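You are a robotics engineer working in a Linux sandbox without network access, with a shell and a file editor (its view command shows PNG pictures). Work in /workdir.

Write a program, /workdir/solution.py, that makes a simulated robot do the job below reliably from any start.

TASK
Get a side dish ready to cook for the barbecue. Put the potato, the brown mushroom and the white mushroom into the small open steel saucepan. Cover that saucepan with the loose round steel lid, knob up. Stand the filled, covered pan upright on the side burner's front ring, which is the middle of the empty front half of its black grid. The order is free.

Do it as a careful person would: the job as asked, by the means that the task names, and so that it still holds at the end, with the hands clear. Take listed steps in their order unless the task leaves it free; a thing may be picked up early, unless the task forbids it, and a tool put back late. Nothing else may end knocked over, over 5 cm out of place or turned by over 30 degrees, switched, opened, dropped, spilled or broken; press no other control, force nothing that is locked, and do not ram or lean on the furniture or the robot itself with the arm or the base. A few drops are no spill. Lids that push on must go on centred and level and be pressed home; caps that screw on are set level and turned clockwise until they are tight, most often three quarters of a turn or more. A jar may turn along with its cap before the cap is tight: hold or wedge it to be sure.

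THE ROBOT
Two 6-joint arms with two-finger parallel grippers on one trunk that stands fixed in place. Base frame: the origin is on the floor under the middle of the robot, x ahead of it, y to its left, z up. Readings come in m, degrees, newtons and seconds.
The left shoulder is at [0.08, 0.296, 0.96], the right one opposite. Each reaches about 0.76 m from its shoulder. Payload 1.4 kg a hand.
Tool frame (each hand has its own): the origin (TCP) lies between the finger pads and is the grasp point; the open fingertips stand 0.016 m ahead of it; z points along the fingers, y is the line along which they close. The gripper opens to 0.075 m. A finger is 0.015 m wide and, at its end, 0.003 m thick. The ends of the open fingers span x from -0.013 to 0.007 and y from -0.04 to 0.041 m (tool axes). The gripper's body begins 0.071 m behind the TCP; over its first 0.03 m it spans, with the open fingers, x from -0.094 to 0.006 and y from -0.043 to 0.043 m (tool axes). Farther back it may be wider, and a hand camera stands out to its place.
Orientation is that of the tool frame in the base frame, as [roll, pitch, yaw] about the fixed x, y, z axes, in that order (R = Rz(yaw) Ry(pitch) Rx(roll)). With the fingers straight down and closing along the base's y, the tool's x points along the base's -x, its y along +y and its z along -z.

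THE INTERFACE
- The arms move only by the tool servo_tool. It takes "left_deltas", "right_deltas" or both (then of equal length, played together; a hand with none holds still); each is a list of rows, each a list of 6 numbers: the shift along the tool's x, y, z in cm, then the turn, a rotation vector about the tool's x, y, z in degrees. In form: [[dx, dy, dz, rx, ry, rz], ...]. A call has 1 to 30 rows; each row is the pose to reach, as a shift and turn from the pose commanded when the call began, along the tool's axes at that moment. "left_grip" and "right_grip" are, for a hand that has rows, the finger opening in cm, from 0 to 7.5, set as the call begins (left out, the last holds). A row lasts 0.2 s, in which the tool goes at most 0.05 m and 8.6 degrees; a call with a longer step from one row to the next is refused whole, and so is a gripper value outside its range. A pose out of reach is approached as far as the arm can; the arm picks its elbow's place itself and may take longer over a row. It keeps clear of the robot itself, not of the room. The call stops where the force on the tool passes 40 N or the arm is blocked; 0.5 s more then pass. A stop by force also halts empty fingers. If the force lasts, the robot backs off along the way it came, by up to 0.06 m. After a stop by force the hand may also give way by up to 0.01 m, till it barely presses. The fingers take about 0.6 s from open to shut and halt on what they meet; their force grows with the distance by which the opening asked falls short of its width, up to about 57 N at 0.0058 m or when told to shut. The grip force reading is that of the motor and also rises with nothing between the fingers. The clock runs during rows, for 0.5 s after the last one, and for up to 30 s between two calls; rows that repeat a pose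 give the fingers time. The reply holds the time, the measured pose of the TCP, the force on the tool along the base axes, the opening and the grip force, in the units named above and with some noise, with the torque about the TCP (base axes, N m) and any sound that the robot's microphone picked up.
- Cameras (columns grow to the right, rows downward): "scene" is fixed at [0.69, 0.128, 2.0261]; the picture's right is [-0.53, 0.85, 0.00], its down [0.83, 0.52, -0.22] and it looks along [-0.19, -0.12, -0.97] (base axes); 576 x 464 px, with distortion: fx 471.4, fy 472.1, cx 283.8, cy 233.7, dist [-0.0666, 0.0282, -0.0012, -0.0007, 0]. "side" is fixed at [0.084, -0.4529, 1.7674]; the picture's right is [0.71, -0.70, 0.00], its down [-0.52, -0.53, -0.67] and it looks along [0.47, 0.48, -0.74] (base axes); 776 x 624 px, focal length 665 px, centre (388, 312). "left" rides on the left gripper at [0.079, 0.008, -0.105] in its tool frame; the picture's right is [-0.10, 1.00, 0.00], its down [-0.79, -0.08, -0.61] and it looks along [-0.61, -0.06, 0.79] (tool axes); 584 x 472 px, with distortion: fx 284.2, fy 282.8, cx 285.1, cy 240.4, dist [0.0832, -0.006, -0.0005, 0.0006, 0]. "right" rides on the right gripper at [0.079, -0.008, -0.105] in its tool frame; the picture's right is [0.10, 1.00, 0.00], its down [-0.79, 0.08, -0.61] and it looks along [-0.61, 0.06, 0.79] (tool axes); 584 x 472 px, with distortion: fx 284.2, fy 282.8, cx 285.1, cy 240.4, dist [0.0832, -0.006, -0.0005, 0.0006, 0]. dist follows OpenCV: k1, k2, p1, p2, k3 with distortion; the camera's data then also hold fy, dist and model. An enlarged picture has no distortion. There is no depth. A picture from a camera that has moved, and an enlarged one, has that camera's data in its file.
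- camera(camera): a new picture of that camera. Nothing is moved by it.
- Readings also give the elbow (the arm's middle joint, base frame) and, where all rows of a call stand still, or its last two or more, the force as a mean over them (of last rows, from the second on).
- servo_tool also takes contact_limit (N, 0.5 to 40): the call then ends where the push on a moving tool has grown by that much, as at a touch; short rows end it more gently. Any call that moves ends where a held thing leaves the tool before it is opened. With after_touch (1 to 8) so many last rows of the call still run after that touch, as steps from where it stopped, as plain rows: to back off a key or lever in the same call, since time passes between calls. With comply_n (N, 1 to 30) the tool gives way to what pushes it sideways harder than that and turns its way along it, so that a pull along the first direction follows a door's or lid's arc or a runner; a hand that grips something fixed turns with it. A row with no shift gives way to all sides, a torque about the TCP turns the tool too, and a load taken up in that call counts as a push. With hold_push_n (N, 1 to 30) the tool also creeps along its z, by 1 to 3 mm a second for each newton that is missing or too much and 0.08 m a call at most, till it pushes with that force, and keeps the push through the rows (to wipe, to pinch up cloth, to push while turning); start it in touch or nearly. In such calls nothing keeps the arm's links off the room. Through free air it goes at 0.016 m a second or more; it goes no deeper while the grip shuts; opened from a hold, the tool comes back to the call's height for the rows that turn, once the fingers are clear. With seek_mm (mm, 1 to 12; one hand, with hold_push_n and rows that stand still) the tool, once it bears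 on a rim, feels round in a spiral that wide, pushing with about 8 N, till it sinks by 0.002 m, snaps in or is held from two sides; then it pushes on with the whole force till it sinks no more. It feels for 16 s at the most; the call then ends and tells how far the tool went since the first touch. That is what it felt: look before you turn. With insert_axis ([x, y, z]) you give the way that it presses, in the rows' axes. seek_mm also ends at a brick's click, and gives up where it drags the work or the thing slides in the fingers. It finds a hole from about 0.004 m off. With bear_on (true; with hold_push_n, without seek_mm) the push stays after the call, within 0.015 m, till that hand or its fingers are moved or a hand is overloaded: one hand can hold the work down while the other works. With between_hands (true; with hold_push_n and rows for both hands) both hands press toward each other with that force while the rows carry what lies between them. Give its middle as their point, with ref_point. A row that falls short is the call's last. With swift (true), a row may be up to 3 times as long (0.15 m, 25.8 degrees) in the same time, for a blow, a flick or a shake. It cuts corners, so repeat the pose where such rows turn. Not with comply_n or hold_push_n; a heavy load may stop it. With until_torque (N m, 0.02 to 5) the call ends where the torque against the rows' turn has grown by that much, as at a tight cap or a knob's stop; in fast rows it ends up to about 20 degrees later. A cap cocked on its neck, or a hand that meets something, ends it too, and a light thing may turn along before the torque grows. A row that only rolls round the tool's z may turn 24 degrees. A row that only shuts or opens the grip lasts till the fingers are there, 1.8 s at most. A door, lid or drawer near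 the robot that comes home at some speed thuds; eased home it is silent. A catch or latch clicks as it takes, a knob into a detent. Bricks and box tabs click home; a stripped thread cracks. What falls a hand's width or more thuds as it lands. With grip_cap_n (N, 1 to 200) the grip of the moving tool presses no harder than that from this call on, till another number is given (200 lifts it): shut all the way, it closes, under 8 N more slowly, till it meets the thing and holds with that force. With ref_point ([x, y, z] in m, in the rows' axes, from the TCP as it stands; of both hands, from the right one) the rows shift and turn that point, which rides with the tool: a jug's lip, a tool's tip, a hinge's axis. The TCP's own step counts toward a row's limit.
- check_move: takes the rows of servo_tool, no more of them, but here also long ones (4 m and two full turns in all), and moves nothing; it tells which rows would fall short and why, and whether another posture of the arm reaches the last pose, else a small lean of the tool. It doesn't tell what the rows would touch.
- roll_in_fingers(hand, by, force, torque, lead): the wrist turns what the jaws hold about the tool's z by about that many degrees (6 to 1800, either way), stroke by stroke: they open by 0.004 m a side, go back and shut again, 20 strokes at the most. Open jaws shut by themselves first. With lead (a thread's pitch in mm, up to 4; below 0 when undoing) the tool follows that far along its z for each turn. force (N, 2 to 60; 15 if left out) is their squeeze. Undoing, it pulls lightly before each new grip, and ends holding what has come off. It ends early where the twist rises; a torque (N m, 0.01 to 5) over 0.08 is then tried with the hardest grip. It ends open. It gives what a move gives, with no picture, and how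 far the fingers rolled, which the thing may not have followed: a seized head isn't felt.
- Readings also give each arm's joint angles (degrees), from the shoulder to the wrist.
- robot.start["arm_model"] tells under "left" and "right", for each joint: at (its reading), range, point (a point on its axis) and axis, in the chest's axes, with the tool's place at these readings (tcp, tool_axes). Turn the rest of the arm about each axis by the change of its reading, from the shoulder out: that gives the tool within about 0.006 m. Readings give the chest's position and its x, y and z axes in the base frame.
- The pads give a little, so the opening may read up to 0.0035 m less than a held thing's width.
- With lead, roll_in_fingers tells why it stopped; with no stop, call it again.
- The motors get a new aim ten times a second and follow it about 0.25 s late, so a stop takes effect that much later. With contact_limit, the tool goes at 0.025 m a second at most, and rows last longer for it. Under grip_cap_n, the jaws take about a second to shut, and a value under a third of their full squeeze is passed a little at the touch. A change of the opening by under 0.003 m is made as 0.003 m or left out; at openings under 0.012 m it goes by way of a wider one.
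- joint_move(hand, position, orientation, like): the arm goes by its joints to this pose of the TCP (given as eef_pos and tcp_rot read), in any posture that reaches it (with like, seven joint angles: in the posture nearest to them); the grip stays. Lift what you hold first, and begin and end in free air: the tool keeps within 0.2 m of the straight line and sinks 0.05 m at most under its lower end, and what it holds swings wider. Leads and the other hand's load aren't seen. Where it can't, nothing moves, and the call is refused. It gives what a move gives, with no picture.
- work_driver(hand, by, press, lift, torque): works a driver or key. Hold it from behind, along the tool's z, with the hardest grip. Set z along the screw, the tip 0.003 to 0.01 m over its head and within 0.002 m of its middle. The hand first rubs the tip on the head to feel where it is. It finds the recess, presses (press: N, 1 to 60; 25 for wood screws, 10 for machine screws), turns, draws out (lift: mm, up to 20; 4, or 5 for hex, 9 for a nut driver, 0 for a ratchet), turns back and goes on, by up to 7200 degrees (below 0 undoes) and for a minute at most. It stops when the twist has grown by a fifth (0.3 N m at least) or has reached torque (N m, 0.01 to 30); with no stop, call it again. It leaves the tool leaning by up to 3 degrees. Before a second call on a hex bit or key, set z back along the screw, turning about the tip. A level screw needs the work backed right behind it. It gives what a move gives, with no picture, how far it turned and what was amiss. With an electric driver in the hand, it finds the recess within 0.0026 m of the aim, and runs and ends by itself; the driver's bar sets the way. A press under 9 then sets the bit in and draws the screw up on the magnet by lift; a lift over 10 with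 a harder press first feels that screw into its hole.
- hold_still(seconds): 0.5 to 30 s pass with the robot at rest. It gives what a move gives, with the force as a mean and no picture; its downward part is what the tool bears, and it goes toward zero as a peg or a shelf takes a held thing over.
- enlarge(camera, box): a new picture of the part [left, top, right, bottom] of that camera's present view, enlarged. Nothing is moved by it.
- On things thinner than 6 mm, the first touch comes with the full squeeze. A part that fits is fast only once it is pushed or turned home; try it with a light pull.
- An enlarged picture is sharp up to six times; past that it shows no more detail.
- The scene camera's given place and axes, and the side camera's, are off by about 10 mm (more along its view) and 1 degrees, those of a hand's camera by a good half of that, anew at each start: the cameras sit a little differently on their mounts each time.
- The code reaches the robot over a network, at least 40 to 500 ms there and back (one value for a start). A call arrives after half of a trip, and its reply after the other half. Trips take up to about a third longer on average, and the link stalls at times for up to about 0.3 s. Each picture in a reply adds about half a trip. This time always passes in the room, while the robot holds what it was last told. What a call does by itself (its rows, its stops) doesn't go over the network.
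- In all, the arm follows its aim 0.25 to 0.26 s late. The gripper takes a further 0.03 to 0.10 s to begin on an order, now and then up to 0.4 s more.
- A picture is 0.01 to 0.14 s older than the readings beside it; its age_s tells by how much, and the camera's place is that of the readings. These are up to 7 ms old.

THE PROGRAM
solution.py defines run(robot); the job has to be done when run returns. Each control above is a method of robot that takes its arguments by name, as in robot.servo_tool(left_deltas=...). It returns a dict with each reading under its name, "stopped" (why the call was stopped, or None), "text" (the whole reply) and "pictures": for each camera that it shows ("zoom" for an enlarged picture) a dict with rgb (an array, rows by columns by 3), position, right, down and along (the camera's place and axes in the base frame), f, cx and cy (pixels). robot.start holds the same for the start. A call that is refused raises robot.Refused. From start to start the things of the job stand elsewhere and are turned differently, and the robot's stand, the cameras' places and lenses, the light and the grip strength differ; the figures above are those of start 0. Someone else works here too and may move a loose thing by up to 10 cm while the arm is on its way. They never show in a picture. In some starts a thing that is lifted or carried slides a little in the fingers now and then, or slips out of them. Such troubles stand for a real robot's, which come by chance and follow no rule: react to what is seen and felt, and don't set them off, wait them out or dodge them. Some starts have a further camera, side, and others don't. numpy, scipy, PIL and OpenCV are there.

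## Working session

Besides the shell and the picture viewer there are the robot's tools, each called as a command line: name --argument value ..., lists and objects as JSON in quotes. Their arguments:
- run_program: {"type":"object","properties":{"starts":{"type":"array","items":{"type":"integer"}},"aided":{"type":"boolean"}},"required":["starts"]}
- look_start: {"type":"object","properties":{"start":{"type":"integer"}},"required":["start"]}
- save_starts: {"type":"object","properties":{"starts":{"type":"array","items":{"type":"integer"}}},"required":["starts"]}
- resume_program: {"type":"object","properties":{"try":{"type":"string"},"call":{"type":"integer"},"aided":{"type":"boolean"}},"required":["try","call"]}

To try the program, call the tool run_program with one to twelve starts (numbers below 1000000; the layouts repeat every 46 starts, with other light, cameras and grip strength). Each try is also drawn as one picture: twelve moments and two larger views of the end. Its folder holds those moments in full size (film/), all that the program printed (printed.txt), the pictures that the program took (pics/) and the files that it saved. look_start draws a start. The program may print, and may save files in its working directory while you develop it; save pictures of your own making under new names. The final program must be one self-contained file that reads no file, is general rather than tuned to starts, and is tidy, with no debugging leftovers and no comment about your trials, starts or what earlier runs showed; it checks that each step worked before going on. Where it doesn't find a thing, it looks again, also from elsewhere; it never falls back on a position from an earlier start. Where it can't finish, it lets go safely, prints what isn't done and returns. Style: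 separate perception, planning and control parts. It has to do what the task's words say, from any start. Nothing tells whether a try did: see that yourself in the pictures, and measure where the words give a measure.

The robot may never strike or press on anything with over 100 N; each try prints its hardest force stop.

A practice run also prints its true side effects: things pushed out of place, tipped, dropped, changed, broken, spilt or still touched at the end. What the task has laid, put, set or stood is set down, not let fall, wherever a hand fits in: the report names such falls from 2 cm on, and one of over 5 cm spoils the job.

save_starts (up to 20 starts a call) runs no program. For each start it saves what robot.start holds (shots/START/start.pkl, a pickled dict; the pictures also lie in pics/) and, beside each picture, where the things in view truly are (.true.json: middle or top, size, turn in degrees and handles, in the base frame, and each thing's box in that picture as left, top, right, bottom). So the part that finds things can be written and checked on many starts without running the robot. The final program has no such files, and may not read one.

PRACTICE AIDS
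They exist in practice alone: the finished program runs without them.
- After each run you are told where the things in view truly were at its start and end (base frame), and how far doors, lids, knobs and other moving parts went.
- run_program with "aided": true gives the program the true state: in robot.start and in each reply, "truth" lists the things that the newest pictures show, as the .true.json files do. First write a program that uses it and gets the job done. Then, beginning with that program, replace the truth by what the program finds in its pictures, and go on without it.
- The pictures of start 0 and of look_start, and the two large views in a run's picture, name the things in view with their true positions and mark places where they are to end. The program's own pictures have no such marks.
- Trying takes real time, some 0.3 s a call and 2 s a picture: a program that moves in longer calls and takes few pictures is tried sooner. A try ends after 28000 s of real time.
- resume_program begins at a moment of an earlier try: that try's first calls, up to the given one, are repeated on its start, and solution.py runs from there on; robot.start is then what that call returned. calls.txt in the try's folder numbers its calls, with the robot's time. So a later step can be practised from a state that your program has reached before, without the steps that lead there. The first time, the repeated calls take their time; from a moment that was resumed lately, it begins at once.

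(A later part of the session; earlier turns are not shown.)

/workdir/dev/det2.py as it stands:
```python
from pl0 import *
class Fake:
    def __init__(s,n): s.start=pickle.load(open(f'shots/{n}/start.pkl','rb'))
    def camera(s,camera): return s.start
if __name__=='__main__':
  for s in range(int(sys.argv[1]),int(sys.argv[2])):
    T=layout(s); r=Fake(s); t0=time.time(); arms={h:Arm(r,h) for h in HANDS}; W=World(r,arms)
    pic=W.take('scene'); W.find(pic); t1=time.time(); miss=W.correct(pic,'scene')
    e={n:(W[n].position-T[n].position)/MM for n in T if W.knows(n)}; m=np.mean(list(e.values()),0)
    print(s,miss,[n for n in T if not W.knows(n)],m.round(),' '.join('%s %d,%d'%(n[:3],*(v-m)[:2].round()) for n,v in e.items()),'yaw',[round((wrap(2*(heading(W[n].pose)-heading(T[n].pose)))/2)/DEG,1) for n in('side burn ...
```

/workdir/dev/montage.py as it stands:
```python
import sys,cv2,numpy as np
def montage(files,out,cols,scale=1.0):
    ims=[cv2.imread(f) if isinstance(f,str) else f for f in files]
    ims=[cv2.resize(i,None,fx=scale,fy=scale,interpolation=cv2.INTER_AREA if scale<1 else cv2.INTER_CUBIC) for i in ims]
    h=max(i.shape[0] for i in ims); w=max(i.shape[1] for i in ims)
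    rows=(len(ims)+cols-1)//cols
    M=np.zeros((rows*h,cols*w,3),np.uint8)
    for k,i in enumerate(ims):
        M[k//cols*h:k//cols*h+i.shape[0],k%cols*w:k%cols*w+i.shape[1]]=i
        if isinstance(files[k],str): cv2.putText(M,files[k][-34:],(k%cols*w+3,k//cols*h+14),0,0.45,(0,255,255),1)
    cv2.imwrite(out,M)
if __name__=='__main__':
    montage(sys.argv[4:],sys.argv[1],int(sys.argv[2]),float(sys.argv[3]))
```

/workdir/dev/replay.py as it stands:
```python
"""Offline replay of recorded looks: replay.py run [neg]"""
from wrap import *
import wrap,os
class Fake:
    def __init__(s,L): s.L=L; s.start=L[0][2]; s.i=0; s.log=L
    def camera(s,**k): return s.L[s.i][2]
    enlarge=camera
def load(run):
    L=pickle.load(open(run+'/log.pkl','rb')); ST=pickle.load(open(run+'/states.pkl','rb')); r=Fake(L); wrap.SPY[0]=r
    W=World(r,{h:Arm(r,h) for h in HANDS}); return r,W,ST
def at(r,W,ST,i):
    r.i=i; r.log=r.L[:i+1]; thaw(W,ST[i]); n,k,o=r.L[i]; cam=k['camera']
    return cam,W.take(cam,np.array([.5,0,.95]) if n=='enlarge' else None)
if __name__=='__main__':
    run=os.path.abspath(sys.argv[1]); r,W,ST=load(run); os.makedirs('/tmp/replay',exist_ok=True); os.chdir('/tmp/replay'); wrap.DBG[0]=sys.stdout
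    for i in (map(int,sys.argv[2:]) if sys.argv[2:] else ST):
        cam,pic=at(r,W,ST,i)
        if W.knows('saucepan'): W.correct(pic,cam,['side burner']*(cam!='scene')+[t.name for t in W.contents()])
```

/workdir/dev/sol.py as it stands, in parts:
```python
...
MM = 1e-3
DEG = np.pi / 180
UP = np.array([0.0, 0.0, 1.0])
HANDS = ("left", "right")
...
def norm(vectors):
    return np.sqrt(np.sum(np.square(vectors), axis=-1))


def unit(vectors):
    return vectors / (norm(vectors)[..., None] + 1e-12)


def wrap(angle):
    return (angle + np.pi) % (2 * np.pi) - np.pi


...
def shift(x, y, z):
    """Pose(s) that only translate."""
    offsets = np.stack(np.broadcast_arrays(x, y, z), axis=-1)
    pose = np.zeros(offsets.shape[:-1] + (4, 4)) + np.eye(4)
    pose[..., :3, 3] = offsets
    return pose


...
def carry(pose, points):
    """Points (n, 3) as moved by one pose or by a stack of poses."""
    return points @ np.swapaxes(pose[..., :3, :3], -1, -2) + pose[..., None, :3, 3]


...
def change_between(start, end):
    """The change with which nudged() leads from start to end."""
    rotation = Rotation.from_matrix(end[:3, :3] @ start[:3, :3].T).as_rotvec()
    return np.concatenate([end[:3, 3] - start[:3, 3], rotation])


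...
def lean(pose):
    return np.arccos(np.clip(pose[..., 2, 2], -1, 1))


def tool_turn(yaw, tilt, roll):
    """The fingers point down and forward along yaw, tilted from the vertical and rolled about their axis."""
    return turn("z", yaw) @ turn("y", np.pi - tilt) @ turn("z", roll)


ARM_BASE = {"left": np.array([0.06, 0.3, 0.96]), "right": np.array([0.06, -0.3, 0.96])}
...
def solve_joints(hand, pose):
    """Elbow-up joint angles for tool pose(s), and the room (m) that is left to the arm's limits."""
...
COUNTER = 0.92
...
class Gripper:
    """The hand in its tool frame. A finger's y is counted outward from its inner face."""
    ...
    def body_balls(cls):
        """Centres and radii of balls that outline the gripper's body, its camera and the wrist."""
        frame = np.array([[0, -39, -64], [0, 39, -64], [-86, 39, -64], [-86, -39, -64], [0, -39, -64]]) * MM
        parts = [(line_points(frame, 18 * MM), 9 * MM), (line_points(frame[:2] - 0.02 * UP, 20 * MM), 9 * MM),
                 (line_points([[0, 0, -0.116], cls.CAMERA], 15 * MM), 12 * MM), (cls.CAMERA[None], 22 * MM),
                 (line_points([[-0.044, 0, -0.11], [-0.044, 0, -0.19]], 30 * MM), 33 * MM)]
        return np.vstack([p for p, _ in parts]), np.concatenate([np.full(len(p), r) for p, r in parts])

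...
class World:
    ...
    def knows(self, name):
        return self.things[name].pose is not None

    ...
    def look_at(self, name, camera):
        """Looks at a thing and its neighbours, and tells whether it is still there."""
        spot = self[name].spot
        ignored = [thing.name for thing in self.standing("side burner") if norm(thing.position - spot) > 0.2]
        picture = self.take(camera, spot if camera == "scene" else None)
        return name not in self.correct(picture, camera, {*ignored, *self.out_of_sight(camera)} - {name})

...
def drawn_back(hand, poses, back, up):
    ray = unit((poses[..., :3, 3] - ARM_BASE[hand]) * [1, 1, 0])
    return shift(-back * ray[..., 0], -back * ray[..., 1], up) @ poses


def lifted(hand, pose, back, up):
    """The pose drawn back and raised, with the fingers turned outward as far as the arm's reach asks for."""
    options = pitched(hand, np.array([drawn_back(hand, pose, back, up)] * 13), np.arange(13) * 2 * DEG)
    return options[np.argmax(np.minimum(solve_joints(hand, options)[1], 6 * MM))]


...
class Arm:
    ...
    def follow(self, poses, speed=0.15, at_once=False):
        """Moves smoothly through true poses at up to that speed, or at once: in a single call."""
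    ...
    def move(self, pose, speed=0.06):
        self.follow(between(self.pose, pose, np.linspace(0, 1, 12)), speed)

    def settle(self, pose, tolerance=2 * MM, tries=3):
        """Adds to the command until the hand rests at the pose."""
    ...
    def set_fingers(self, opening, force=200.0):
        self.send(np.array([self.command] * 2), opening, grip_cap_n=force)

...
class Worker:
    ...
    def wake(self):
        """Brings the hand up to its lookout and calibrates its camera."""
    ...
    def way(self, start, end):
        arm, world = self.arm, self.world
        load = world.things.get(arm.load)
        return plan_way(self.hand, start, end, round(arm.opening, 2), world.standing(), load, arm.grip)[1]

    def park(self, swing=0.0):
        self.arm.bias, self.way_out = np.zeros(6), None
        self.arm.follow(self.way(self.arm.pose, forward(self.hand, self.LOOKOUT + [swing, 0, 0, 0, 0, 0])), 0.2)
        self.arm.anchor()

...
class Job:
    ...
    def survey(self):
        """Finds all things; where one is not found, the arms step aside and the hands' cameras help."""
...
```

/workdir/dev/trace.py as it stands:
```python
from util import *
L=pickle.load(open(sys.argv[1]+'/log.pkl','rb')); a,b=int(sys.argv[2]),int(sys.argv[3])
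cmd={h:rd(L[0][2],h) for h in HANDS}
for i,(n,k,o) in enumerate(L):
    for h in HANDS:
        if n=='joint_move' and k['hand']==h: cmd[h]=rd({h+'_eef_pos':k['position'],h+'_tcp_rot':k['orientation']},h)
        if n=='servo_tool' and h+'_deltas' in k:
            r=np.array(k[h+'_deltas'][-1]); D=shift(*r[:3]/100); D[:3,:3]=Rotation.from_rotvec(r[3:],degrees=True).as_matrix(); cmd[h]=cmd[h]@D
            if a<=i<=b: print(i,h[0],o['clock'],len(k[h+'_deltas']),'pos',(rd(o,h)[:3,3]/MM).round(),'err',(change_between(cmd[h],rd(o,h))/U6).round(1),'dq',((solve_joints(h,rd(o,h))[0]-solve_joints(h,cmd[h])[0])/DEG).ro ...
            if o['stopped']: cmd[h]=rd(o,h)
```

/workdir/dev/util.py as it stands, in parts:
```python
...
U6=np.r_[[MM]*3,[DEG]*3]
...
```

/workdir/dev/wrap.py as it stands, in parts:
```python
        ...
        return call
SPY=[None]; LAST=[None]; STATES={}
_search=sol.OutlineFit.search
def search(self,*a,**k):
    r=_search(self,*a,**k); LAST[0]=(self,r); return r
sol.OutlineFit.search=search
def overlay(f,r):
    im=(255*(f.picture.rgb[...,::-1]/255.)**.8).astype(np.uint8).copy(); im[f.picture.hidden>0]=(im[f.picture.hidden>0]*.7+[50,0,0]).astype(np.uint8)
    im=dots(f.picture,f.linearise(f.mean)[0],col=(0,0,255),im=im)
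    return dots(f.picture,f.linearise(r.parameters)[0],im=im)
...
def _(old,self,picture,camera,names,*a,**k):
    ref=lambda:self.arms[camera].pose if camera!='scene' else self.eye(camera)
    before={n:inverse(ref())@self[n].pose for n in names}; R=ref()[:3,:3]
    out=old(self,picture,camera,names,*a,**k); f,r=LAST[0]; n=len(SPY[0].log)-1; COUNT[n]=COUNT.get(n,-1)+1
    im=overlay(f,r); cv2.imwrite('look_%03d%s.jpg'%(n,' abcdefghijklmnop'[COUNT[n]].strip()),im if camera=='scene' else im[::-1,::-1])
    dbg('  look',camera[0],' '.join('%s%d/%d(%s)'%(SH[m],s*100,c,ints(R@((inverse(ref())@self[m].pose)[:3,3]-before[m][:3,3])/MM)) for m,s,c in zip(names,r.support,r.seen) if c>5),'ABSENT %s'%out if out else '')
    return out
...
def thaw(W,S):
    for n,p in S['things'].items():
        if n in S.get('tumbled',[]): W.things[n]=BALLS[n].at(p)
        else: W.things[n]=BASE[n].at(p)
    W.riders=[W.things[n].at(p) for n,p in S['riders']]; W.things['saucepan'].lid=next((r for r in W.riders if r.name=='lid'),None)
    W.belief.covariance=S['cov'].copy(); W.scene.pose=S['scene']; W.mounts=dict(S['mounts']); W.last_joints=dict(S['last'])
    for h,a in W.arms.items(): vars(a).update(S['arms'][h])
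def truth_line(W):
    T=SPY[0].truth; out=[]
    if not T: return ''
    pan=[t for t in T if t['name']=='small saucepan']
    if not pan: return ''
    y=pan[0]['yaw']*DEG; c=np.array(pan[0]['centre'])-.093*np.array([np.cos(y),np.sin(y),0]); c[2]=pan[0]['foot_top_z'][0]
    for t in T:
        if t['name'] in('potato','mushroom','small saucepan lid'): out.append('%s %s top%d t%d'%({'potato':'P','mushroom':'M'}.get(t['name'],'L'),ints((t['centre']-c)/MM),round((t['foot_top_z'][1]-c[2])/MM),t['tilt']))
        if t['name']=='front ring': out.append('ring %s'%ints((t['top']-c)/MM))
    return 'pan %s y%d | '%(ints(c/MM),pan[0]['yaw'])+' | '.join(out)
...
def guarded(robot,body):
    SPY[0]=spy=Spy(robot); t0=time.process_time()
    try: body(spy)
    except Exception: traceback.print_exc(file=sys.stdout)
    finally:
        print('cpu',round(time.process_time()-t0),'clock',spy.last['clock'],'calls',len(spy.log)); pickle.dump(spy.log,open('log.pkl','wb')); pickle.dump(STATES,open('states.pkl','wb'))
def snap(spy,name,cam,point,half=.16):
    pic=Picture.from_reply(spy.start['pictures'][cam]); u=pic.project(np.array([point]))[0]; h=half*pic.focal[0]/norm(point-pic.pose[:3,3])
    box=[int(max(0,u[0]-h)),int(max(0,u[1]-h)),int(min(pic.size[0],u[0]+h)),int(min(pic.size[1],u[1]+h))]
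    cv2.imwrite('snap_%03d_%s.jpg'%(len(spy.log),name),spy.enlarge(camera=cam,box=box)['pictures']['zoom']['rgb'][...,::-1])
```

```bash
cd /workdir; r=runs/013_start1; python3 dev/montage.py pics/m.jpg 3 0.9 $r/look_187.jpg $r/look_190a.jpg $r/look_195.jpg $r/look_199.jpg runs/013_start13/look_161.jpg runs/013_start13/look_159.jpg; ls runs/013_start13/look_1[5-6]*; grep -n "" runs/013_start13/dbg.txt | sed -n '/^[0-9]*:15[0-9] /,/^[0-9]*:186 /p' | cut -c1-170
```

```text
runs/013_start13/look_153.jpg
runs/013_start13/look_157.jpg
runs/013_start13/look_162.jpg
runs/013_start13/look_162a.jpg
runs/013_start13/look_162b.jpg
runs/013_start13/look_165.jpg
runs/013_start13/look_166.jpg
runs/013_start13/look_168.jpg
runs/013_start13/look_169.jpg
166:152   settle 2,0,18,2,-3,0 -> 0,0,2,0,0,0
167:153   look r S77/39(1,0,0) L41/41(0,0,1) 
168:153   replan 0.0
169:156   settle 1,1,-9,0,1,0 -> 0,0,0,0,0,0
170:157   look r S39/36(0,0,0) L44/41(0,1,1) 
171:157   replan 0.0
172:161   settle -2,-2,0,0,0,0 -> -1,-2,0,0,0,0
173:162   look r S16/35(0,0,0) L48/41(0,0,0) ABSENT ['saucepan']
174:162   look r L48/41(0,1,0) 
175:162   look r S23/33(0,0,0) ABSENT ['saucepan']
176:162 RECOVER the saucepan is not where it was
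177:163   fingers (0, 200.0) -> 0.028
178:165   look s G91/160(0,0,0) L90/46(-1,2,-1) 
179:166   look s G70/8(0,0,0) S83/13(1,1,0) L77/47(-1,0,-1) 
180:166 SURVEY est  pan 539,-59,921 y-166 | L -10,-3,114 | P 24,-12,27 | B -36,-20,47 | W -7,39,51 | ring -1,358,27
181:166 SURVEY true pan 532,-62,920 y-167 | M -35,-22,25 top65 t56 | M -3,38,24 top60 t48 | P 23,-11,30 top57 t0 | L -10,1,135 top168 t9 | ring -4,359,28
182:166   way 0.8
183:168   look r S82/44(-11,8,12) L46/41(0,-1,0) 
184:169   look s G65/9(0,0,0) S70/36(-1,-1,1) L91/48(-3,-3,1) 
185:169   replan 0.0
186:172   settle 2,3,10,1,-2,0 -> 0,1,1,0,0,0
187:173   look r S78/39(-2,1,1) L40/41(0,0,0) 
188:173   replan 0.0
189:175   settle -1,-1,-4,0,0,0 -> 0,-1,-1,0,0,0
190:176   look r S59/35(0,0,0) L43/41(0,0,0) 
191:176   replan 0.0
192:178   settle 1,0,-2,0,0,0 -> 1,0,-1,0,0,0
193:179   look r S53/33(-1,-2,-2) L39/42(0,0,0) 
194:181   fingers (np.float64(0.0424),) -> 0.0428
195:182   way 0.6
196:185   look s G92/160(0,0,0) S80/40(0,0,0) L85/86(-1,-1,0) 
197:186   look s G71/8(0,0,0) S70/23(0,1,0) L84/85(0,0,-1) [ WARN:0@0.019] global loadsave.cpp:275 findDecoder imread_('runs/013_start13/look_161.jpg'): can't open/read file: check file path/integrity
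[ WARN:0@0.019] global loadsave.cpp:275 findDecoder imread_('runs/013_start13/look_159.jpg'): can't open/read file: check file path/integrity
Traceback (most recent call last):
  File "/workdir/dev/montage.py", line 13, in <module>
    montage(sys.argv[4:],sys.argv[1],int(sys.argv[2]),float(sys.argv[3]))
    ~~~~~~~^^^^^^^^^^^^^^^^^^^^^^^^^^^^^^^^^^^^^^^^^^^^^^^^^^^^^^^^^^^^^^
  File "/workdir/dev/montage.py", line 4, in montage
    ims=[cv2.resize(i,None,fx=scale,fy=scale,interpolation=cv2.INTER_AREA if scale<1 else cv2.INTER_CUBIC) for i in ims]
         ~~~~~~~~~~^^^^^^^^^^^^^^^^^^^^^^^^^^^^^^^^^^^^^^^^^^^^^^^^^^^^^^^^^^^^^^^^^^^^^^^^^^^^^^^^^^^^^^^
cv2.error: OpenCV(4.12.0) /io/opencv/modules/imgproc/src/resize.cpp:4208: error: (-215:Assertion failed) !ssize.empty() in function 'resize'
```

```bash
cd /workdir; sed -i 's/^    ims=\[cv2.resize/    ims=[i for i in ims if i is not None]\n    ims=[cv2.resize/' dev/montage.py; cat dev/montage.py; r=runs/013_start1; python3 dev/montage.py pics/m.jpg 3 0.9 $r/look_187.jpg $r/look_190a.jpg $r/look_195.jpg $r/look_199.jpg runs/013_start13/look_157.jpg runs/013_start13/look_162.jpg
```

```text
import sys,cv2,numpy as np
def montage(files,out,cols,scale=1.0):
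    ims=[cv2.imread(f) if isinstance(f,str) else f for f in files]
    ims=[i for i in ims if i is not None]
    ims=[cv2.resize(i,None,fx=scale,fy=scale,interpolation=cv2.INTER_AREA if scale<1 else cv2.INTER_CUBIC) for i in ims]
    h=max(i.shape[0] for i in ims); w=max(i.shape[1] for i in ims)
    rows=(len(ims)+cols-1)//cols
    M=np.zeros((rows*h,cols*w,3),np.uint8)
    for k,i in enumerate(ims):
        M[k//cols*h:k//cols*h+i.shape[0],k%cols*w:k%cols*w+i.shape[1]]=i
        if isinstance(files[k],str): cv2.putText(M,files[k][-34:],(k%cols*w+3,k//cols*h+14),0,0.45,(0,255,255),1)
    cv2.imwrite(out,M)
if __name__=='__main__':
    montage(sys.argv[4:],sys.argv[1],int(sys.argv[2]),float(sys.argv[3]))
```

View /workdir/pics/m.jpg

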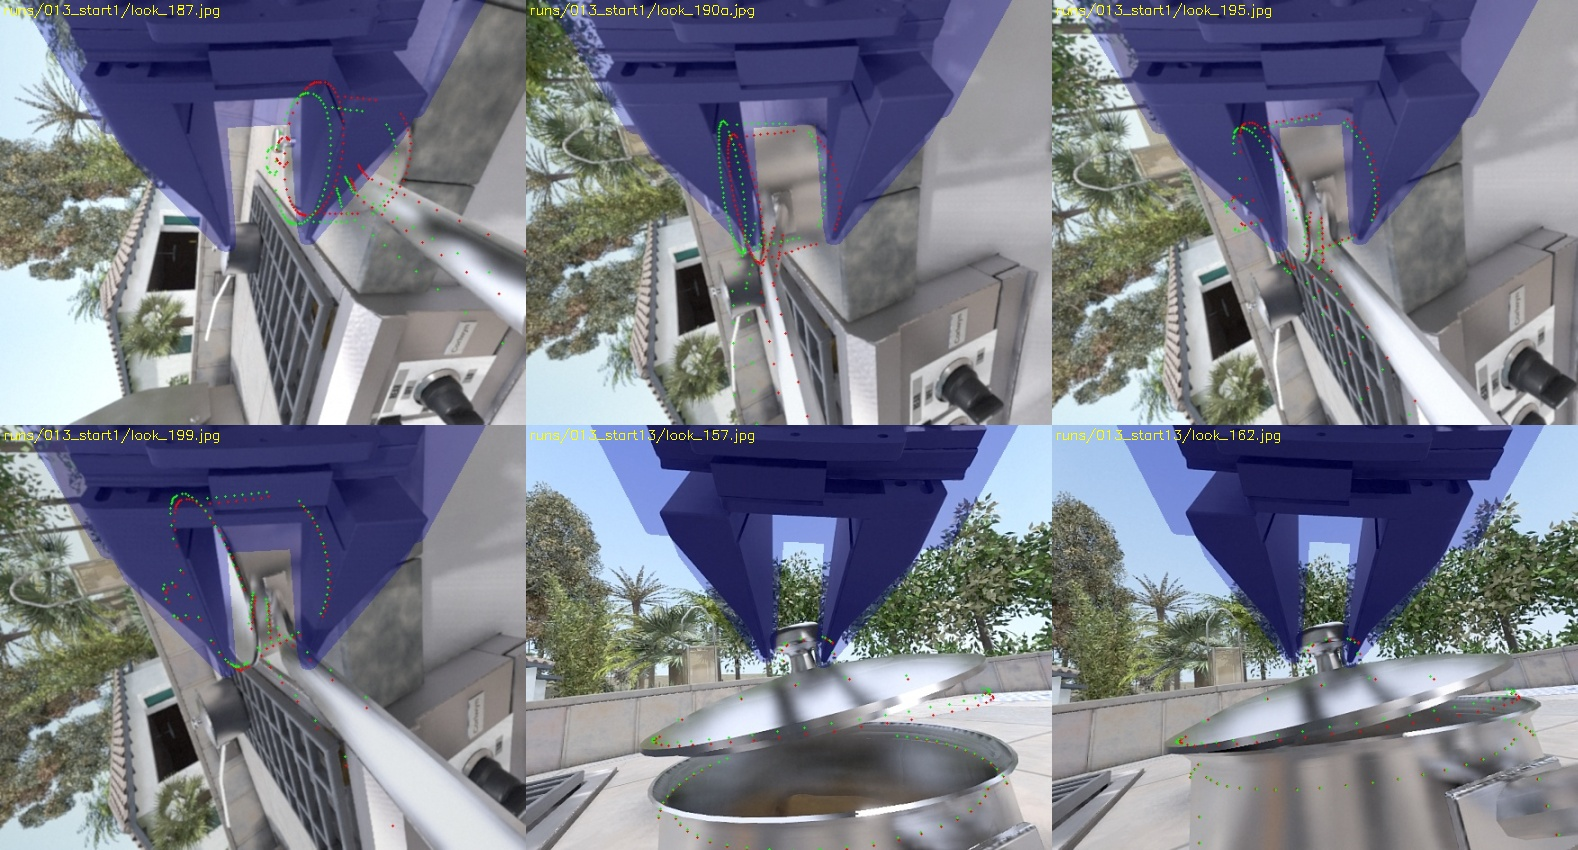

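```bash
cd /workdir; cat > dev/reach1.py <<'E'
from pl4 import *
# largest radius of the knob centre for a given bank
for bank in (0,15,25,35,45,55):
    best=(0,)
    T,Rl,A=np.meshgrid(np.arange(40,90,1.)*DEG,np.arange(0,119,2.)*DEG,np.arange(-30,31,5.)*DEG,indexing='ij'); T,Rl,A=T.ravel(),Rl.ravel(),A.ravel()
    R=tool_turn(A,T,Rl); ok=np.abs(R[:,2,1])<=np.sin(bank*DEG)+1e-6
    for r in np.arange(.66,.79,.002):
        P=shift(.06+r,-.3,.9545)@R[ok]@shift(0.002,0,-.006); room=solve_joints('right',P)[1]; bb,br=Gripper.body_balls()
        gap=(carry(P,bb)[...,2]-br).min(1)-COUNTER; good=(room>.001)&(gap>.006)
        if good.any(): i=np.argmax(good); best=(r,T[ok][i]/DEG,Rl[ok][i]/DEG,A[ok][i]/DEG)
    print(bank,np.round(best,3))
E
python3 dev/reach1.py
cat > solution.py <<'E'
import sys; sys.path.insert(0,'/workdir/dev')
from wrap import *
def body(robot):
    job=Job(robot); W=job.world
    for w in job.workers.values(): w.wake()
    job.survey(); w=job.workers['right']; arm=w.arm
    for roll,tilt,off in ((60,55,.045),(90,65,.03),(0,45,.04)):
        lid=W['lid']; ray=unit((lid.position-ARM_BASE['right'])*[1,1,0]); az=np.arctan2(ray[1],ray[0])
        def pose():
            lid=W['lid']; tip=lid.position-off*ray+(.017-.0105*(off/.074)**2+.002)*UP
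            return shift(*tip)@tool_turn(az,tilt*DEG,roll*DEG)@shift(0,0,-.016)
        print('try',roll,tilt,'r',norm((lid.position-ARM_BASE['right'])[:2]),'room',solve_joints('right',pose())[1])
        if solve_joints('right',pose())[1]<0.002: continue
        arm.set_fingers(0,8)
        top=lifted('right',pose(),.02,.035); arm.follow(w.way(arm.pose,top),.1); arm.settle(top); W.look_at('lid','right')
        arm.move(pose()); arm.settle(pose()); snap(robot,'touch','scene',lid.position); robot.camera(camera='right')
        arm.weight,arm.weight_point=-6.0,np.array([0,0,.016]); P=pose(); arm.move(P,.03); print('pressed',robot.last['right_ft_force'],change_between(P,arm.pose)/U6)
        arm.move(drawn_back('right',P,.05,0),.03); print('pulled',robot.last['right_ft_force'],change_between(P,arm.pose)/U6); snap(robot,'pulled','scene',lid.position)
        arm.weight=0.; arm.move(drawn_back('right',P,.06,.04)); w.park(); job.survey(); print('lid',W['lid'].position,[t['centre'] for t in robot.truth if t['name']=='small saucepan lid'])
def run(robot): guarded(robot,body)
E
```

```text
0 [ 0.69 56.    0.    0.  ]
15 [  0.69  57.    14.   -10.  ]
25 [  0.7  59.   26.  -10. ]
35 [  0.72  63.    40.   -10.  ]
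45 [  0.74  67.    50.   -15.  ]
55 [  0.76  71.    60.   -15.  ]
```

run_program --starts '[23]' --aided true

```text
start 23: the program ran to its end; ended at 48 s after 24 calls; force stops 0; side effects: none; picture: runs/014_start23/film.png
truly, at the start (base frame, m): mushroom middle [0.559, 0.047, 0.942], turned -45.0 degrees; small saucepan middle [0.512, -0.084, 0.986], turned -167.0 degrees; mushroom middle [0.637, 0.065, 0.942], turned -45.0 degrees; potato middle [0.757, -0.158, 0.946], turned -131.0 degrees; small saucepan lid middle [0.805, -0.349, 0.939], turned 44.0 degrees; front ring top [0.599, 0.297, 0.948], turned -77.0 degrees; side burner igniter button middle [0.425, 0.283, 0.828], slid to -0.0 (shut 0.0, open 0.005); front ring knob middle [0.398, 0.34, 0.761], turned to 0.0 degrees (shut 0.0, open 180.0); rear ring knob middle [0.426, 0.219, 0.766], turned to 0.0 degrees (shut 0.0, open 180.0); side burner drip tray middle [0.604, 0.309, 0.65], slid to 0.0 (shut 0.0, open 0.36); right igniter button middle [0.204, 0.703, 0.822], slid to -0.0 (shut 0.0, open 0.005)
truly, at the end (base frame, m): mushroom middle [0.559, 0.047, 0.942], turned -45.0 degrees; small saucepan middle [0.512, -0.084, 0.986], turned -167.0 degrees; mushroom middle [0.637, 0.065, 0.942], turned -45.0 degrees; potato middle [0.757, -0.158, 0.946], turned -131.0 degrees; small saucepan lid middle [0.806, -0.349, 0.939], turned 44.0 degrees; front ring top [0.599, 0.297, 0.948], turned -77.0 degrees; side burner igniter button middle [0.425, 0.283, 0.828], slid to -0.0 (shut 0.0, open 0.005); front ring knob middle [0.398, 0.34, 0.761], turned to 0.0 degrees (shut 0.0, open 180.0); rear ring knob middle [0.426, 0.219, 0.766], turned to 0.0 degrees (shut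 0.0, open 180.0)
truly, parts that move: side burner igniter button slides from 0 (shut) to 5 (open) mm: -0 at the start, -0 to -0 on the way, -0 at the end; front ring knob turns from 0 (shut) to 180 (open) degrees: 0 at the start, 0 to 0 on the way, 0 at the end; rear ring knob turns from 0 (shut) to 180 (open) degrees: 0 at the start, 0 to 0 on the way, 0 at the end; side burner drip tray slides from 0 (shut) to 360 (open) mm: 0 at the start, 0 to 0 on the way, 0 at the end; right igniter button slides from 0 (shut) to 5 (open) mm: -0 at the start, -0 to -0 on the way, -0 at the end
try 60 55 r 0.7592927642359144 room -0.001438146819771835
try 90 65 r 0.7592927642359144 room 0.02979659372511062
24 STOP stopped in row 21 (right hand): the arm was blocked (hand on something outside); the commanded pose is now the
Traceback (most recent call last):
  File "/workdir/dev/wrap.py", line 99, in guarded
    try: body(spy)
         ~~~~^^^^^
  File "solution.py", line 17, in body
    arm.weight,arm.weight_point=-6.0,np.array([0,0,.016]); P=pose(); arm.move(P,.03); print('pressed',robot.last['right_ft_force'],change_between(P,arm.pose)/U6)
                                                                     ~~~~~~~~^^^^^^^
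  File "/workdir/dev/sol.py", line 1491, in move
    self.follow(between(self.pose, pose, np.linspace(0, 1, 12)), speed)
    ~~~~~~~~~~~^^^^^^^^^^^^^^^^^^^^^^^^^^^^^^^^^^^^^^^^^^^^^^^^^^^^^^^^
  File "/workdir/dev/sol.py", line 1488, in follow
    self.send(resampled(way, np.interp(stops, rows, np.arange(len(way)))))
    ~~~~~~~~~^^^^^^^^^^^^^^^^^^^^^^^^^^^^^^^^^^^^^^^^^^^^^^^^^^^^^^^^^^^^^
  File "/workdir/dev/sol.py", line 1474, in send
    raise Trouble(f"the {self.hand} arm was stopped")
sol.Trouble: the right arm was stopped
cpu 7 clock 47.5 calls 25
```

```bash
cd /workdir; python3 dev/trace.py runs/014_start23 15 30; ls runs/014_start23 runs/014_start23/pics; python3 dev/montage.py pics/m.jpg 3 0.9 runs/014_start23/snap*.jpg $(ls runs/014_start23/pics/*right*.png | tail -1) $(ls runs/014_start23/look*.jpg | tail -1) runs/014_start23/film/11*
```

```text
15 r 33.8 19 pos [ 747. -349.  960.] err [-1.7  2.4  3.9 -0.4  0.3  0.3] dq [ 0.2 -0.7  0.1  0.8 -0.1 -0.4] F [-6.2, 0.9, 0.1] [-0.05, 0.06, 0.01] 0.0 
16 r 35.0 3 pos [ 749. -351.  959.] err [-0.7  1.9  5.9 -0.3 -0.2  0. ] dq [ 0.2 -0.7  0.1  0.4 -0.3 -0.2] F [-4.7, 1.4, 1.5] [-0.03, 0.05, 0.01] 0.0 
17 r 36.4 3 pos [ 749. -352.  960.] err [-0.   1.3  8.7 -0.4 -0.7 -0.2] dq [ 0.2 -0.9  0.2 -0.  -0.5 -0.1] F [-3.1, 1.6, 1.0] [-0.04, 0.05, -0.06] 0.0 
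18 r 37.6 3 pos [ 748. -352.  957.] err [ 0.   0.9  8.5 -0.2 -0.8 -0. ] dq [ 0.1 -0.8  0.2 -0.1 -0.2 -0. ] F [-0.2, 0.6, 1.3] [-0.01, 0.03, -0.01] 0.0 
20 r 40.1 6 pos [ 772. -351.  932.] err [-0.9 -3.1  9.1 -0.4 -0.8  0.3] dq [-0.4 -1.   0.5 -0.4  0.5 -0.6] F [-10.7, 0.8, 1.1] [-0.07, 0.02, 0.05] 0.0 
21 r 41.5 3 pos [ 774. -348.  932.] err [-0.3 -3.9  9.6 -0.1 -1.2  0.2] dq [-0.4 -1.   0.7 -0.9  0.6 -0.3] F [-15.8, 1.6, 0.9] [-0.01, -0.11, 0.04] 0.0 
24 r 47.5 21 pos [ 777. -348.  935.] err [ 32.1  -5.4  92.9   0.  -15.   -0.2] dq [-0.4 -3.7 -2.1 -9.2  1.3  1.6] F [3.4, -0.5, -0.4] [-0.01, -0.09, 0.0] 0.0 stopped in row 21 (right hand): the arm 
runs/014_start23:
calls.txt
dbg.txt
film
film.png
log.pkl
look_009.jpg
look_010.jpg
look_011.jpg
look_011a.jpg
look_011b.jpg
look_012.jpg
look_019.jpg
pics
printed.txt
snap_022_touch.jpg
solution.py
states.pkl

runs/014_start23/pics:
000_left.json
000_left.png
000_right.json
000_right.png
000_scene.json
000_scene.png
000_side.json
000_side.png
005_left.json
005_left.png
010_right.json
010_right.png
011_scene.json
011_scene.png
012_zoom.json
012_zoom.png
013_left.json
013_left.png
014_right.json
014_right.png
025_right.json
025_right.png
029_zoom.json
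029_zoom.png
030_right.json
030_right.png
```

View /workdir/pics/m.jpg

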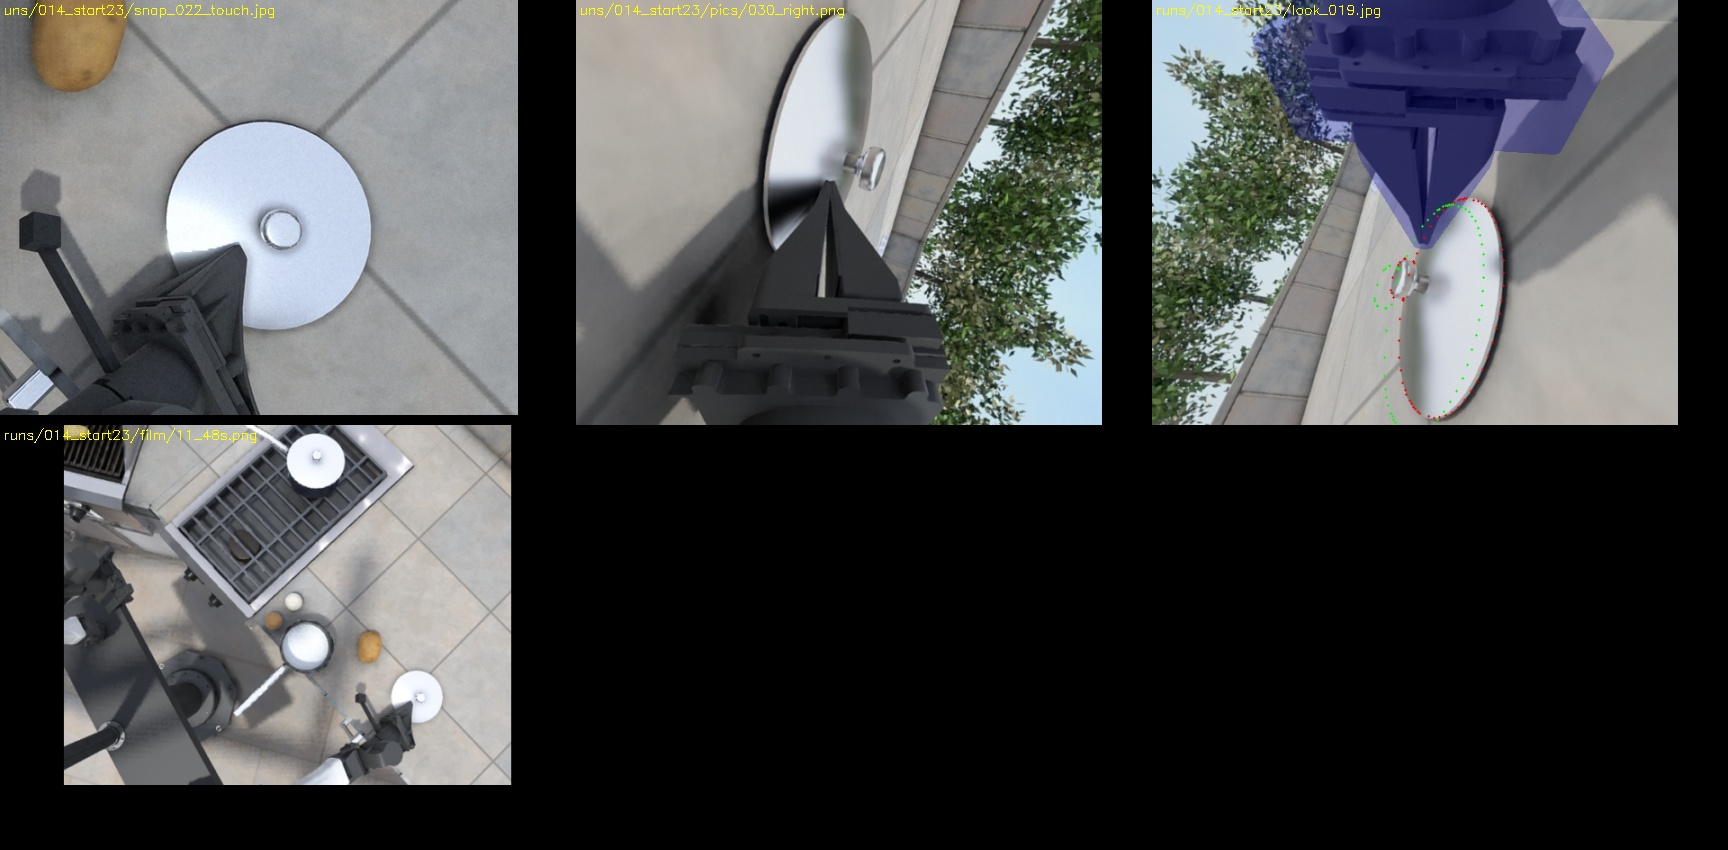

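```bash
cd /workdir; sed -i 's/=-6.0,np/=-4.0,np/; s/((60,55,.045),(90,65,.03),(0,45,.04))/((90,65,.03),(60,55,.05),(30,48,.05))/' solution.py; grep look runs/014_start23/dbg.txt; python3 dev/replay.py runs/014_start23 19
```

```text
9   look s G88/160(1,2,-7) S86/104(1,0,-6) L81/85(1,-1,-4) P92/48(1,0,-5) B97/48(0,0,-6) W98/48(1,1,-6) 
10   look s S72/93(0,0,0) P79/36(0,0,0) B98/48(0,0,1) W97/48(0,0,1) 
11   look l S59/98(0,0,0) B68/48(0,0,0) W27/21(0,0,0) ABSENT ['white mushroom']
11   look l S60/98(-20,28,-46) B68/48(-18,27,-39) 
11   look l W32/23(0,0,0) ABSENT ['white mushroom']
12   look r S55/94(-6,-14,-40) P53/48(-7,-18,-51) B45/48(-1,-13,-38) W67/27(1,-15,-44) 
19   look r L82/60(5,7,10) 
19   look r L82/60(5,7,10) 
```

run_program --starts '[23]' --aided true

```text
start 23: the program ran to its end; ended at 93 s after 46 calls; force stops 0; side effects: none; picture: runs/015_start23/film.png
truly, at the start (base frame, m): mushroom middle [0.559, 0.047, 0.942], turned -45.0 degrees; small saucepan middle [0.512, -0.084, 0.986], turned -167.0 degrees; mushroom middle [0.637, 0.065, 0.942], turned -45.0 degrees; potato middle [0.757, -0.158, 0.946], turned -131.0 degrees; small saucepan lid middle [0.805, -0.349, 0.939], turned 44.0 degrees; front ring top [0.599, 0.297, 0.948], turned -77.0 degrees; side burner igniter button middle [0.425, 0.283, 0.828], slid to -0.0 (shut 0.0, open 0.005); front ring knob middle [0.398, 0.34, 0.761], turned to 0.0 degrees (shut 0.0, open 180.0); rear ring knob middle [0.426, 0.219, 0.766], turned to 0.0 degrees (shut 0.0, open 180.0); side burner drip tray middle [0.604, 0.309, 0.65], slid to 0.0 (shut 0.0, open 0.36); right igniter button middle [0.204, 0.703, 0.822], slid to -0.0 (shut 0.0, open 0.005)
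truly, at the end (base frame, m): mushroom middle [0.559, 0.047, 0.942], turned -45.0 degrees; small saucepan middle [0.512, -0.084, 0.986], turned -167.0 degrees; mushroom middle [0.637, 0.065, 0.942], turned -45.0 degrees; potato middle [0.757, -0.158, 0.946], turned -131.0 degrees; small saucepan lid middle [0.763, -0.344, 0.939], turned 42.0 degrees; front ring top [0.599, 0.297, 0.948], turned -77.0 degrees; side burner igniter button middle [0.425, 0.283, 0.828], slid to -0.0 (shut 0.0, open 0.005); front ring knob middle [0.398, 0.34, 0.761], turned to 0.0 degrees (shut 0.0, open 180.0); rear ring knob middle [0.426, 0.219, 0.766], turned to 0.0 degrees (shut 0.0, open 180.0)
truly, parts that move: side burner igniter button slides from 0 (shut) to 5 (open) mm: -0 at the start, -0 to -0 on the way, -0 at the end; front ring knob turns from 0 (shut) to 180 (open) degrees: 0 at the start, 0 to 0 on the way, 0 at the end; rear ring knob turns from 0 (shut) to 180 (open) degrees: 0 at the start, 0 to 0 on the way, 0 at the end; side burner drip tray slides from 0 (shut) to 360 (open) mm: 0 at the start, 0 to 0 on the way, 0 at the end; right igniter button slides from 0 (shut) to 5 (open) mm: -0 at the start, -0 to -0 on the way, -0 at the end
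try 90 65 r 0.7603751834555385 room 0.02873440619690526
pressed [-5.7, 0.2, 4.9] [ 0.29 -0.38 -1.05  0.2  -0.08  0.03]
pulled [10.7, -1.4, 2.9] [-43.01   2.94  -1.24   0.1   -1.17  -0.19]
lid [ 0.79 -0.34  0.92] [[0.765, -0.344, 0.939]]
try 60 55 r 0.7262943770953102 room 0.03536291867588748
pressed [-0.9, 0.1, 4.5] [ 0.69 -0.    0.09  0.19 -0.    0.03]
pulled [7.2, 0.1, 1.5] [-42.71   0.96  -9.54  -0.1   -0.08  -0.28]
lid [ 0.78 -0.34  0.92] [[0.763, -0.344, 0.939]]
try 30 48 r 0.7234954581457166 room -0.0029859252017835347
cpu 15 clock 91.9 calls 47
```

```bash
cd /workdir; python3 - <<'E'
import re
s=open('dev/wrap.py').read()
s=s.replace("r=_search(self,*a,**k); LAST[0]=(self,r); return r","r=_search(self,*a,**k); LAST[0]=(self,r,overlay(self,r) if OVER[0] else None); return r").replace("SPY=[None];","OVER=[True]; SPY=[None];").replace("f,r=LAST[0]; n=","f,r,im=LAST[0]; n=").replace("im=overlay(f,r); cv2.imwrite","cv2.imwrite")
open('dev/wrap.py','w').write(s)
E
cat > dev/lidtrace.py <<'E'
from replay import *
for run in sys.argv[1:]:
    r,W,ST=load(run); L=r.L; print(run)
    ks=sorted(ST)
    for n,i in enumerate(ks[:-1]):
        thaw(W,ST[i]); hs=[h for h in HANDS if W.arms[h].load=='lid']
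        prev=n and any(a['load']=='lid' for a in ST[ks[n-1]]['arms'].values())
        if not (hs or prev): continue
        T=L[i][2].get('truth') or []; lid=[t for t in T if t['name']=='small saucepan lid']; p=[t for t in T if t['name']=='small saucepan']
        if not(lid and p): continue
        y=p[0]['yaw']*DEG; c=np.array(p[0]['centre'])-.093*np.array([np.cos(y),np.sin(y),0]); c[2]=.92
        tr=(np.array(lid[0]['centre'])-c)/MM-[0,0,105.5]
        if norm(tr)>90: continue
        pri=(W['lid'].position-W['saucepan'].position)/MM-[0,0,86]
        cur={h:W.arms[h].joints for h in HANDS}; thaw(W,ST[ks[n+1]])
        for h in HANDS: W.arms[h].joints=cur[h]
        post=(W['lid'].position-W['saucepan'].position)/MM-[0,0,86] if W.knows('lid') else pri*0
        print(' ',i,L[i][1]['camera'][0],'true',tr.round(),'t',lid[0]['tilt'],'prior',pri.round(),'post',post.round(),'t%.0f'%(lean(W['lid'].pose)/DEG if W.knows('lid') else 0),'pan',(c/MM).round()[:2])
E
python3 dev/lidtrace.py runs/012_start0 runs/013_start{1,2,6,13}
```

```text
runs/012_start0
  157 r true [ 7.  0. 33.] t 0 prior [ 5.  1. 32.] post [ 8.  2. 36.] t1 pan [532. -63.]
  158 s true [ 6.  0. 33.] t 0 prior [ 8.  2. 36.] post [ 7.  0. 37.] t1 pan [532. -63.]
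  163 r true [-1.  0. 43.] t 1 prior [ 0.  0. 46.] post [-2.  1. 46.] t0 pan [532. -63.]
  164 s true [-1.  1. 43.] t 1 prior [-2.  1. 46.] post [-1.  0. 46.] t0 pan [532. -63.]
  167 r true [ 0.  1. 20.] t 1 prior [-0.  1. 24.] post [-1.  1. 24.] t0 pan [532. -63.]
  168 s true [ 0.  1. 20.] t 1 prior [-1.  1. 24.] post [-1.  1. 23.] t0 pan [532. -63.]
  172 r true [0. 1. 7.] t 1 prior [-0.  1. 11.] post [-2.  1. -0.] t0 pan [532. -63.]
  177 s true [-1.  0.  0.] t 0 prior [-2.  1. -0.] post [-1.  0. -0.] t0 pan [532. -63.]
runs/013_start1
  168 r true [-4.  1. 45.] t 1 prior [ 1.  1. 44.] post [ 2.  1. 40.] t1 pan [532. -71.]
  169 s true [-4.  1. 45.] t 1 prior [ 2.  1. 40.] post [-2. -0. 40.] t2 pan [532. -71.]
  173 r true [-2.  2. 47.] t 3 prior [ 1.  1. 43.] post [ 1.  1. 42.] t0 pan [532. -71.]
  175 r true [-4.  0. 27.] t 3 prior [-1. -0. 23.] post [-0.  1. 24.] t0 pan [532. -71.]
  177 r true [-5.  0. 12.] t 3 prior [-0.  1.  9.] post [-6. -2. -3.] t0 pan [532. -71.]
  183 s true [-9. -2.  1.] t 3 prior [-6. -2. -3.] post [-6. -2. -3.] t0 pan [532. -71.]
runs/013_start2
  153 r true [ 1. -1. 37.] t 1 prior [ 3. -0. 38.] post [ 5. -1. 33.] t0 pan [532.   8.]
  154 s true [ 1. -1. 37.] t 1 prior [ 5. -1. 33.] post [ 2. -1. 33.] t1 pan [532.   8.]
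  159 r true [-3.  0. 39.] t 0 prior [ 0. -1. 40.] post [-1. -1. 39.] t2 pan [532.   8.]
  164 r true [-1.  2. 25.] t 3 prior [-0.  1. 24.] post [-1.  1. 23.] t1 pan [532.   8.]
  167 r true [-1.  2. 12.] t 2 prior [ 0. -0.  9.] post [-1. -1. -4.] t0 pan [532.   8.]
  173 s true [-2.  1.  0.] t 0 prior [-1. -1. -4.] post [-2.  1. -4.] t0 pan [532.   8.]
runs/013_start6
  154 r true [ 5. -3. 47.] t 2 prior [ 6. -2. 46.] post [ 8. -2. 42.] t1 pan [496. -29.]
  155 s true [ 5. -3. 47.] t 2 prior [ 8. -2. 42.] post [ 6. -3. 43.] t1 pan [496. -29.]
  158 r true [-1.  1. 47.] t 1 prior [-0.  1. 43.] post [ 0.  0. 43.] t0 pan [496. -29.]
  160 r true [-1.  1. 28.] t 1 prior [ 0.  0. 25.] post [ 1.  1. 24.] t0 pan [496. -29.]
  162 r true [-1.  1. 14.] t 1 prior [ 0.  1. 10.] post [-3. -0. -5.] t0 pan [496. -29.]
  168 s true [-6. -1.  0.] t 0 prior [-3. -0. -5.] post [-5.  0. -5.] t0 pan [496. -29.]
runs/013_start13
  148 r true [ 0.  0. 38.] t 2 prior [-5. -3. 28.] post [-2. -5. 35.] t8 pan [532. -62.]
  149 s true [ 0.  0. 38.] t 2 prior [-2. -5. 35.] post [ 1. -1. 36.] t7 pan [532. -62.]
  153 r true [-8.  3. 43.] t 9 prior [-4. -3. 41.] post [-5. -3. 42.] t1 pan [532. -62.]
  157 r true [-6.  5. 23.] t 9 prior [-2. -1. 23.] post [-2. -0. 23.] t1 pan [532. -62.]
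  162 r true [-4.  7.  9.] t 8 prior [1. 2. 9.] post [1. 3. 9.] t1 pan [532. -62.]
  165 s true [-10.   1.  29.] t 9 prior [-7. -4. 30.] post [-8. -2. 29.] t4 pan [532. -62.]
  166 s true [-10.   1.  29.] t 9 prior [-8. -2. 29.] post [-10.  -3.  28.] t4 pan [532. -62.]
  168 r true [-3. -9. 47.] t 5 prior [-6. -2. 47.] post [ 5. -8. 36.] t2 pan [532. -62.]
  169 s true [-3. -9. 47.] t 5 prior [ 5. -8. 36.] post [  2. -11.  36.] t2 pan [532. -62.]
  173 r true [-5. -2. 53.] t 7 prior [-0. -1. 42.] post [ 1. -2. 42.] t2 pan [532. -62.]
  176 r true [-7.  1. 35.] t 8 prior [ 0.  1. 24.] post [ 1.  1. 24.] t1 pan [532. -62.]
  179 r true [-10.   1.  21.] t 8 prior [-1.  0. 10.] post [-1. -0. -4.] t0 pan [532. -62.]
  185 s true [-5.  0.  0.] t 0 prior [-1. -0. -4.] post [-2. -2. -4.] t0 pan [532. -62.]
```

```bash
cd /workdir; rm -f /tmp/replay/*; python3 dev/replay.py runs/013_start1 168 173 175 177; mkdir -p /tmp/keep; cp /tmp/replay/look_1{68,73,77}.jpg /tmp/keep/; python3 dev/replay.py runs/013_start13 148; cp /tmp/replay/look_148.jpg /tmp/keep;  python3 dev/replay.py runs/013_start6 158 162; cp /tmp/replay/look_1{58,62}.jpg /tmp/keep; python3 - <<'E'
import sys; sys.path.insert(0,'dev')
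import cv2
from montage import montage
ims=[cv2.resize(cv2.imread('/tmp/keep/look_%d.jpg'%i)[200:472,60:540],None,fx=1.6,fy=1.6,interpolation=cv2.INTER_CUBIC) for i in (168,173,177,148,158,162)]
montage(ims,'pics/m.jpg',2)
E
```

```text
168   look r S85/27(0,2,3) L58/39(0,1,0) 
173   look r S82/30(0,1,1) L56/37(0,0,0) 
175   look r S80/35(-1,-1,-1) L55/37(0,0,0) 
177   look r S74/26(0,0,0) L61/37(0,0,0) 
148   look r S57/25(2,-2,2) L43/43(5,-4,9) 
158   look r S77/19(-1,0,0) L47/38(0,0,0) 
162   look r S64/26(-3,-2,-3) L64/37(0,0,0) 
```

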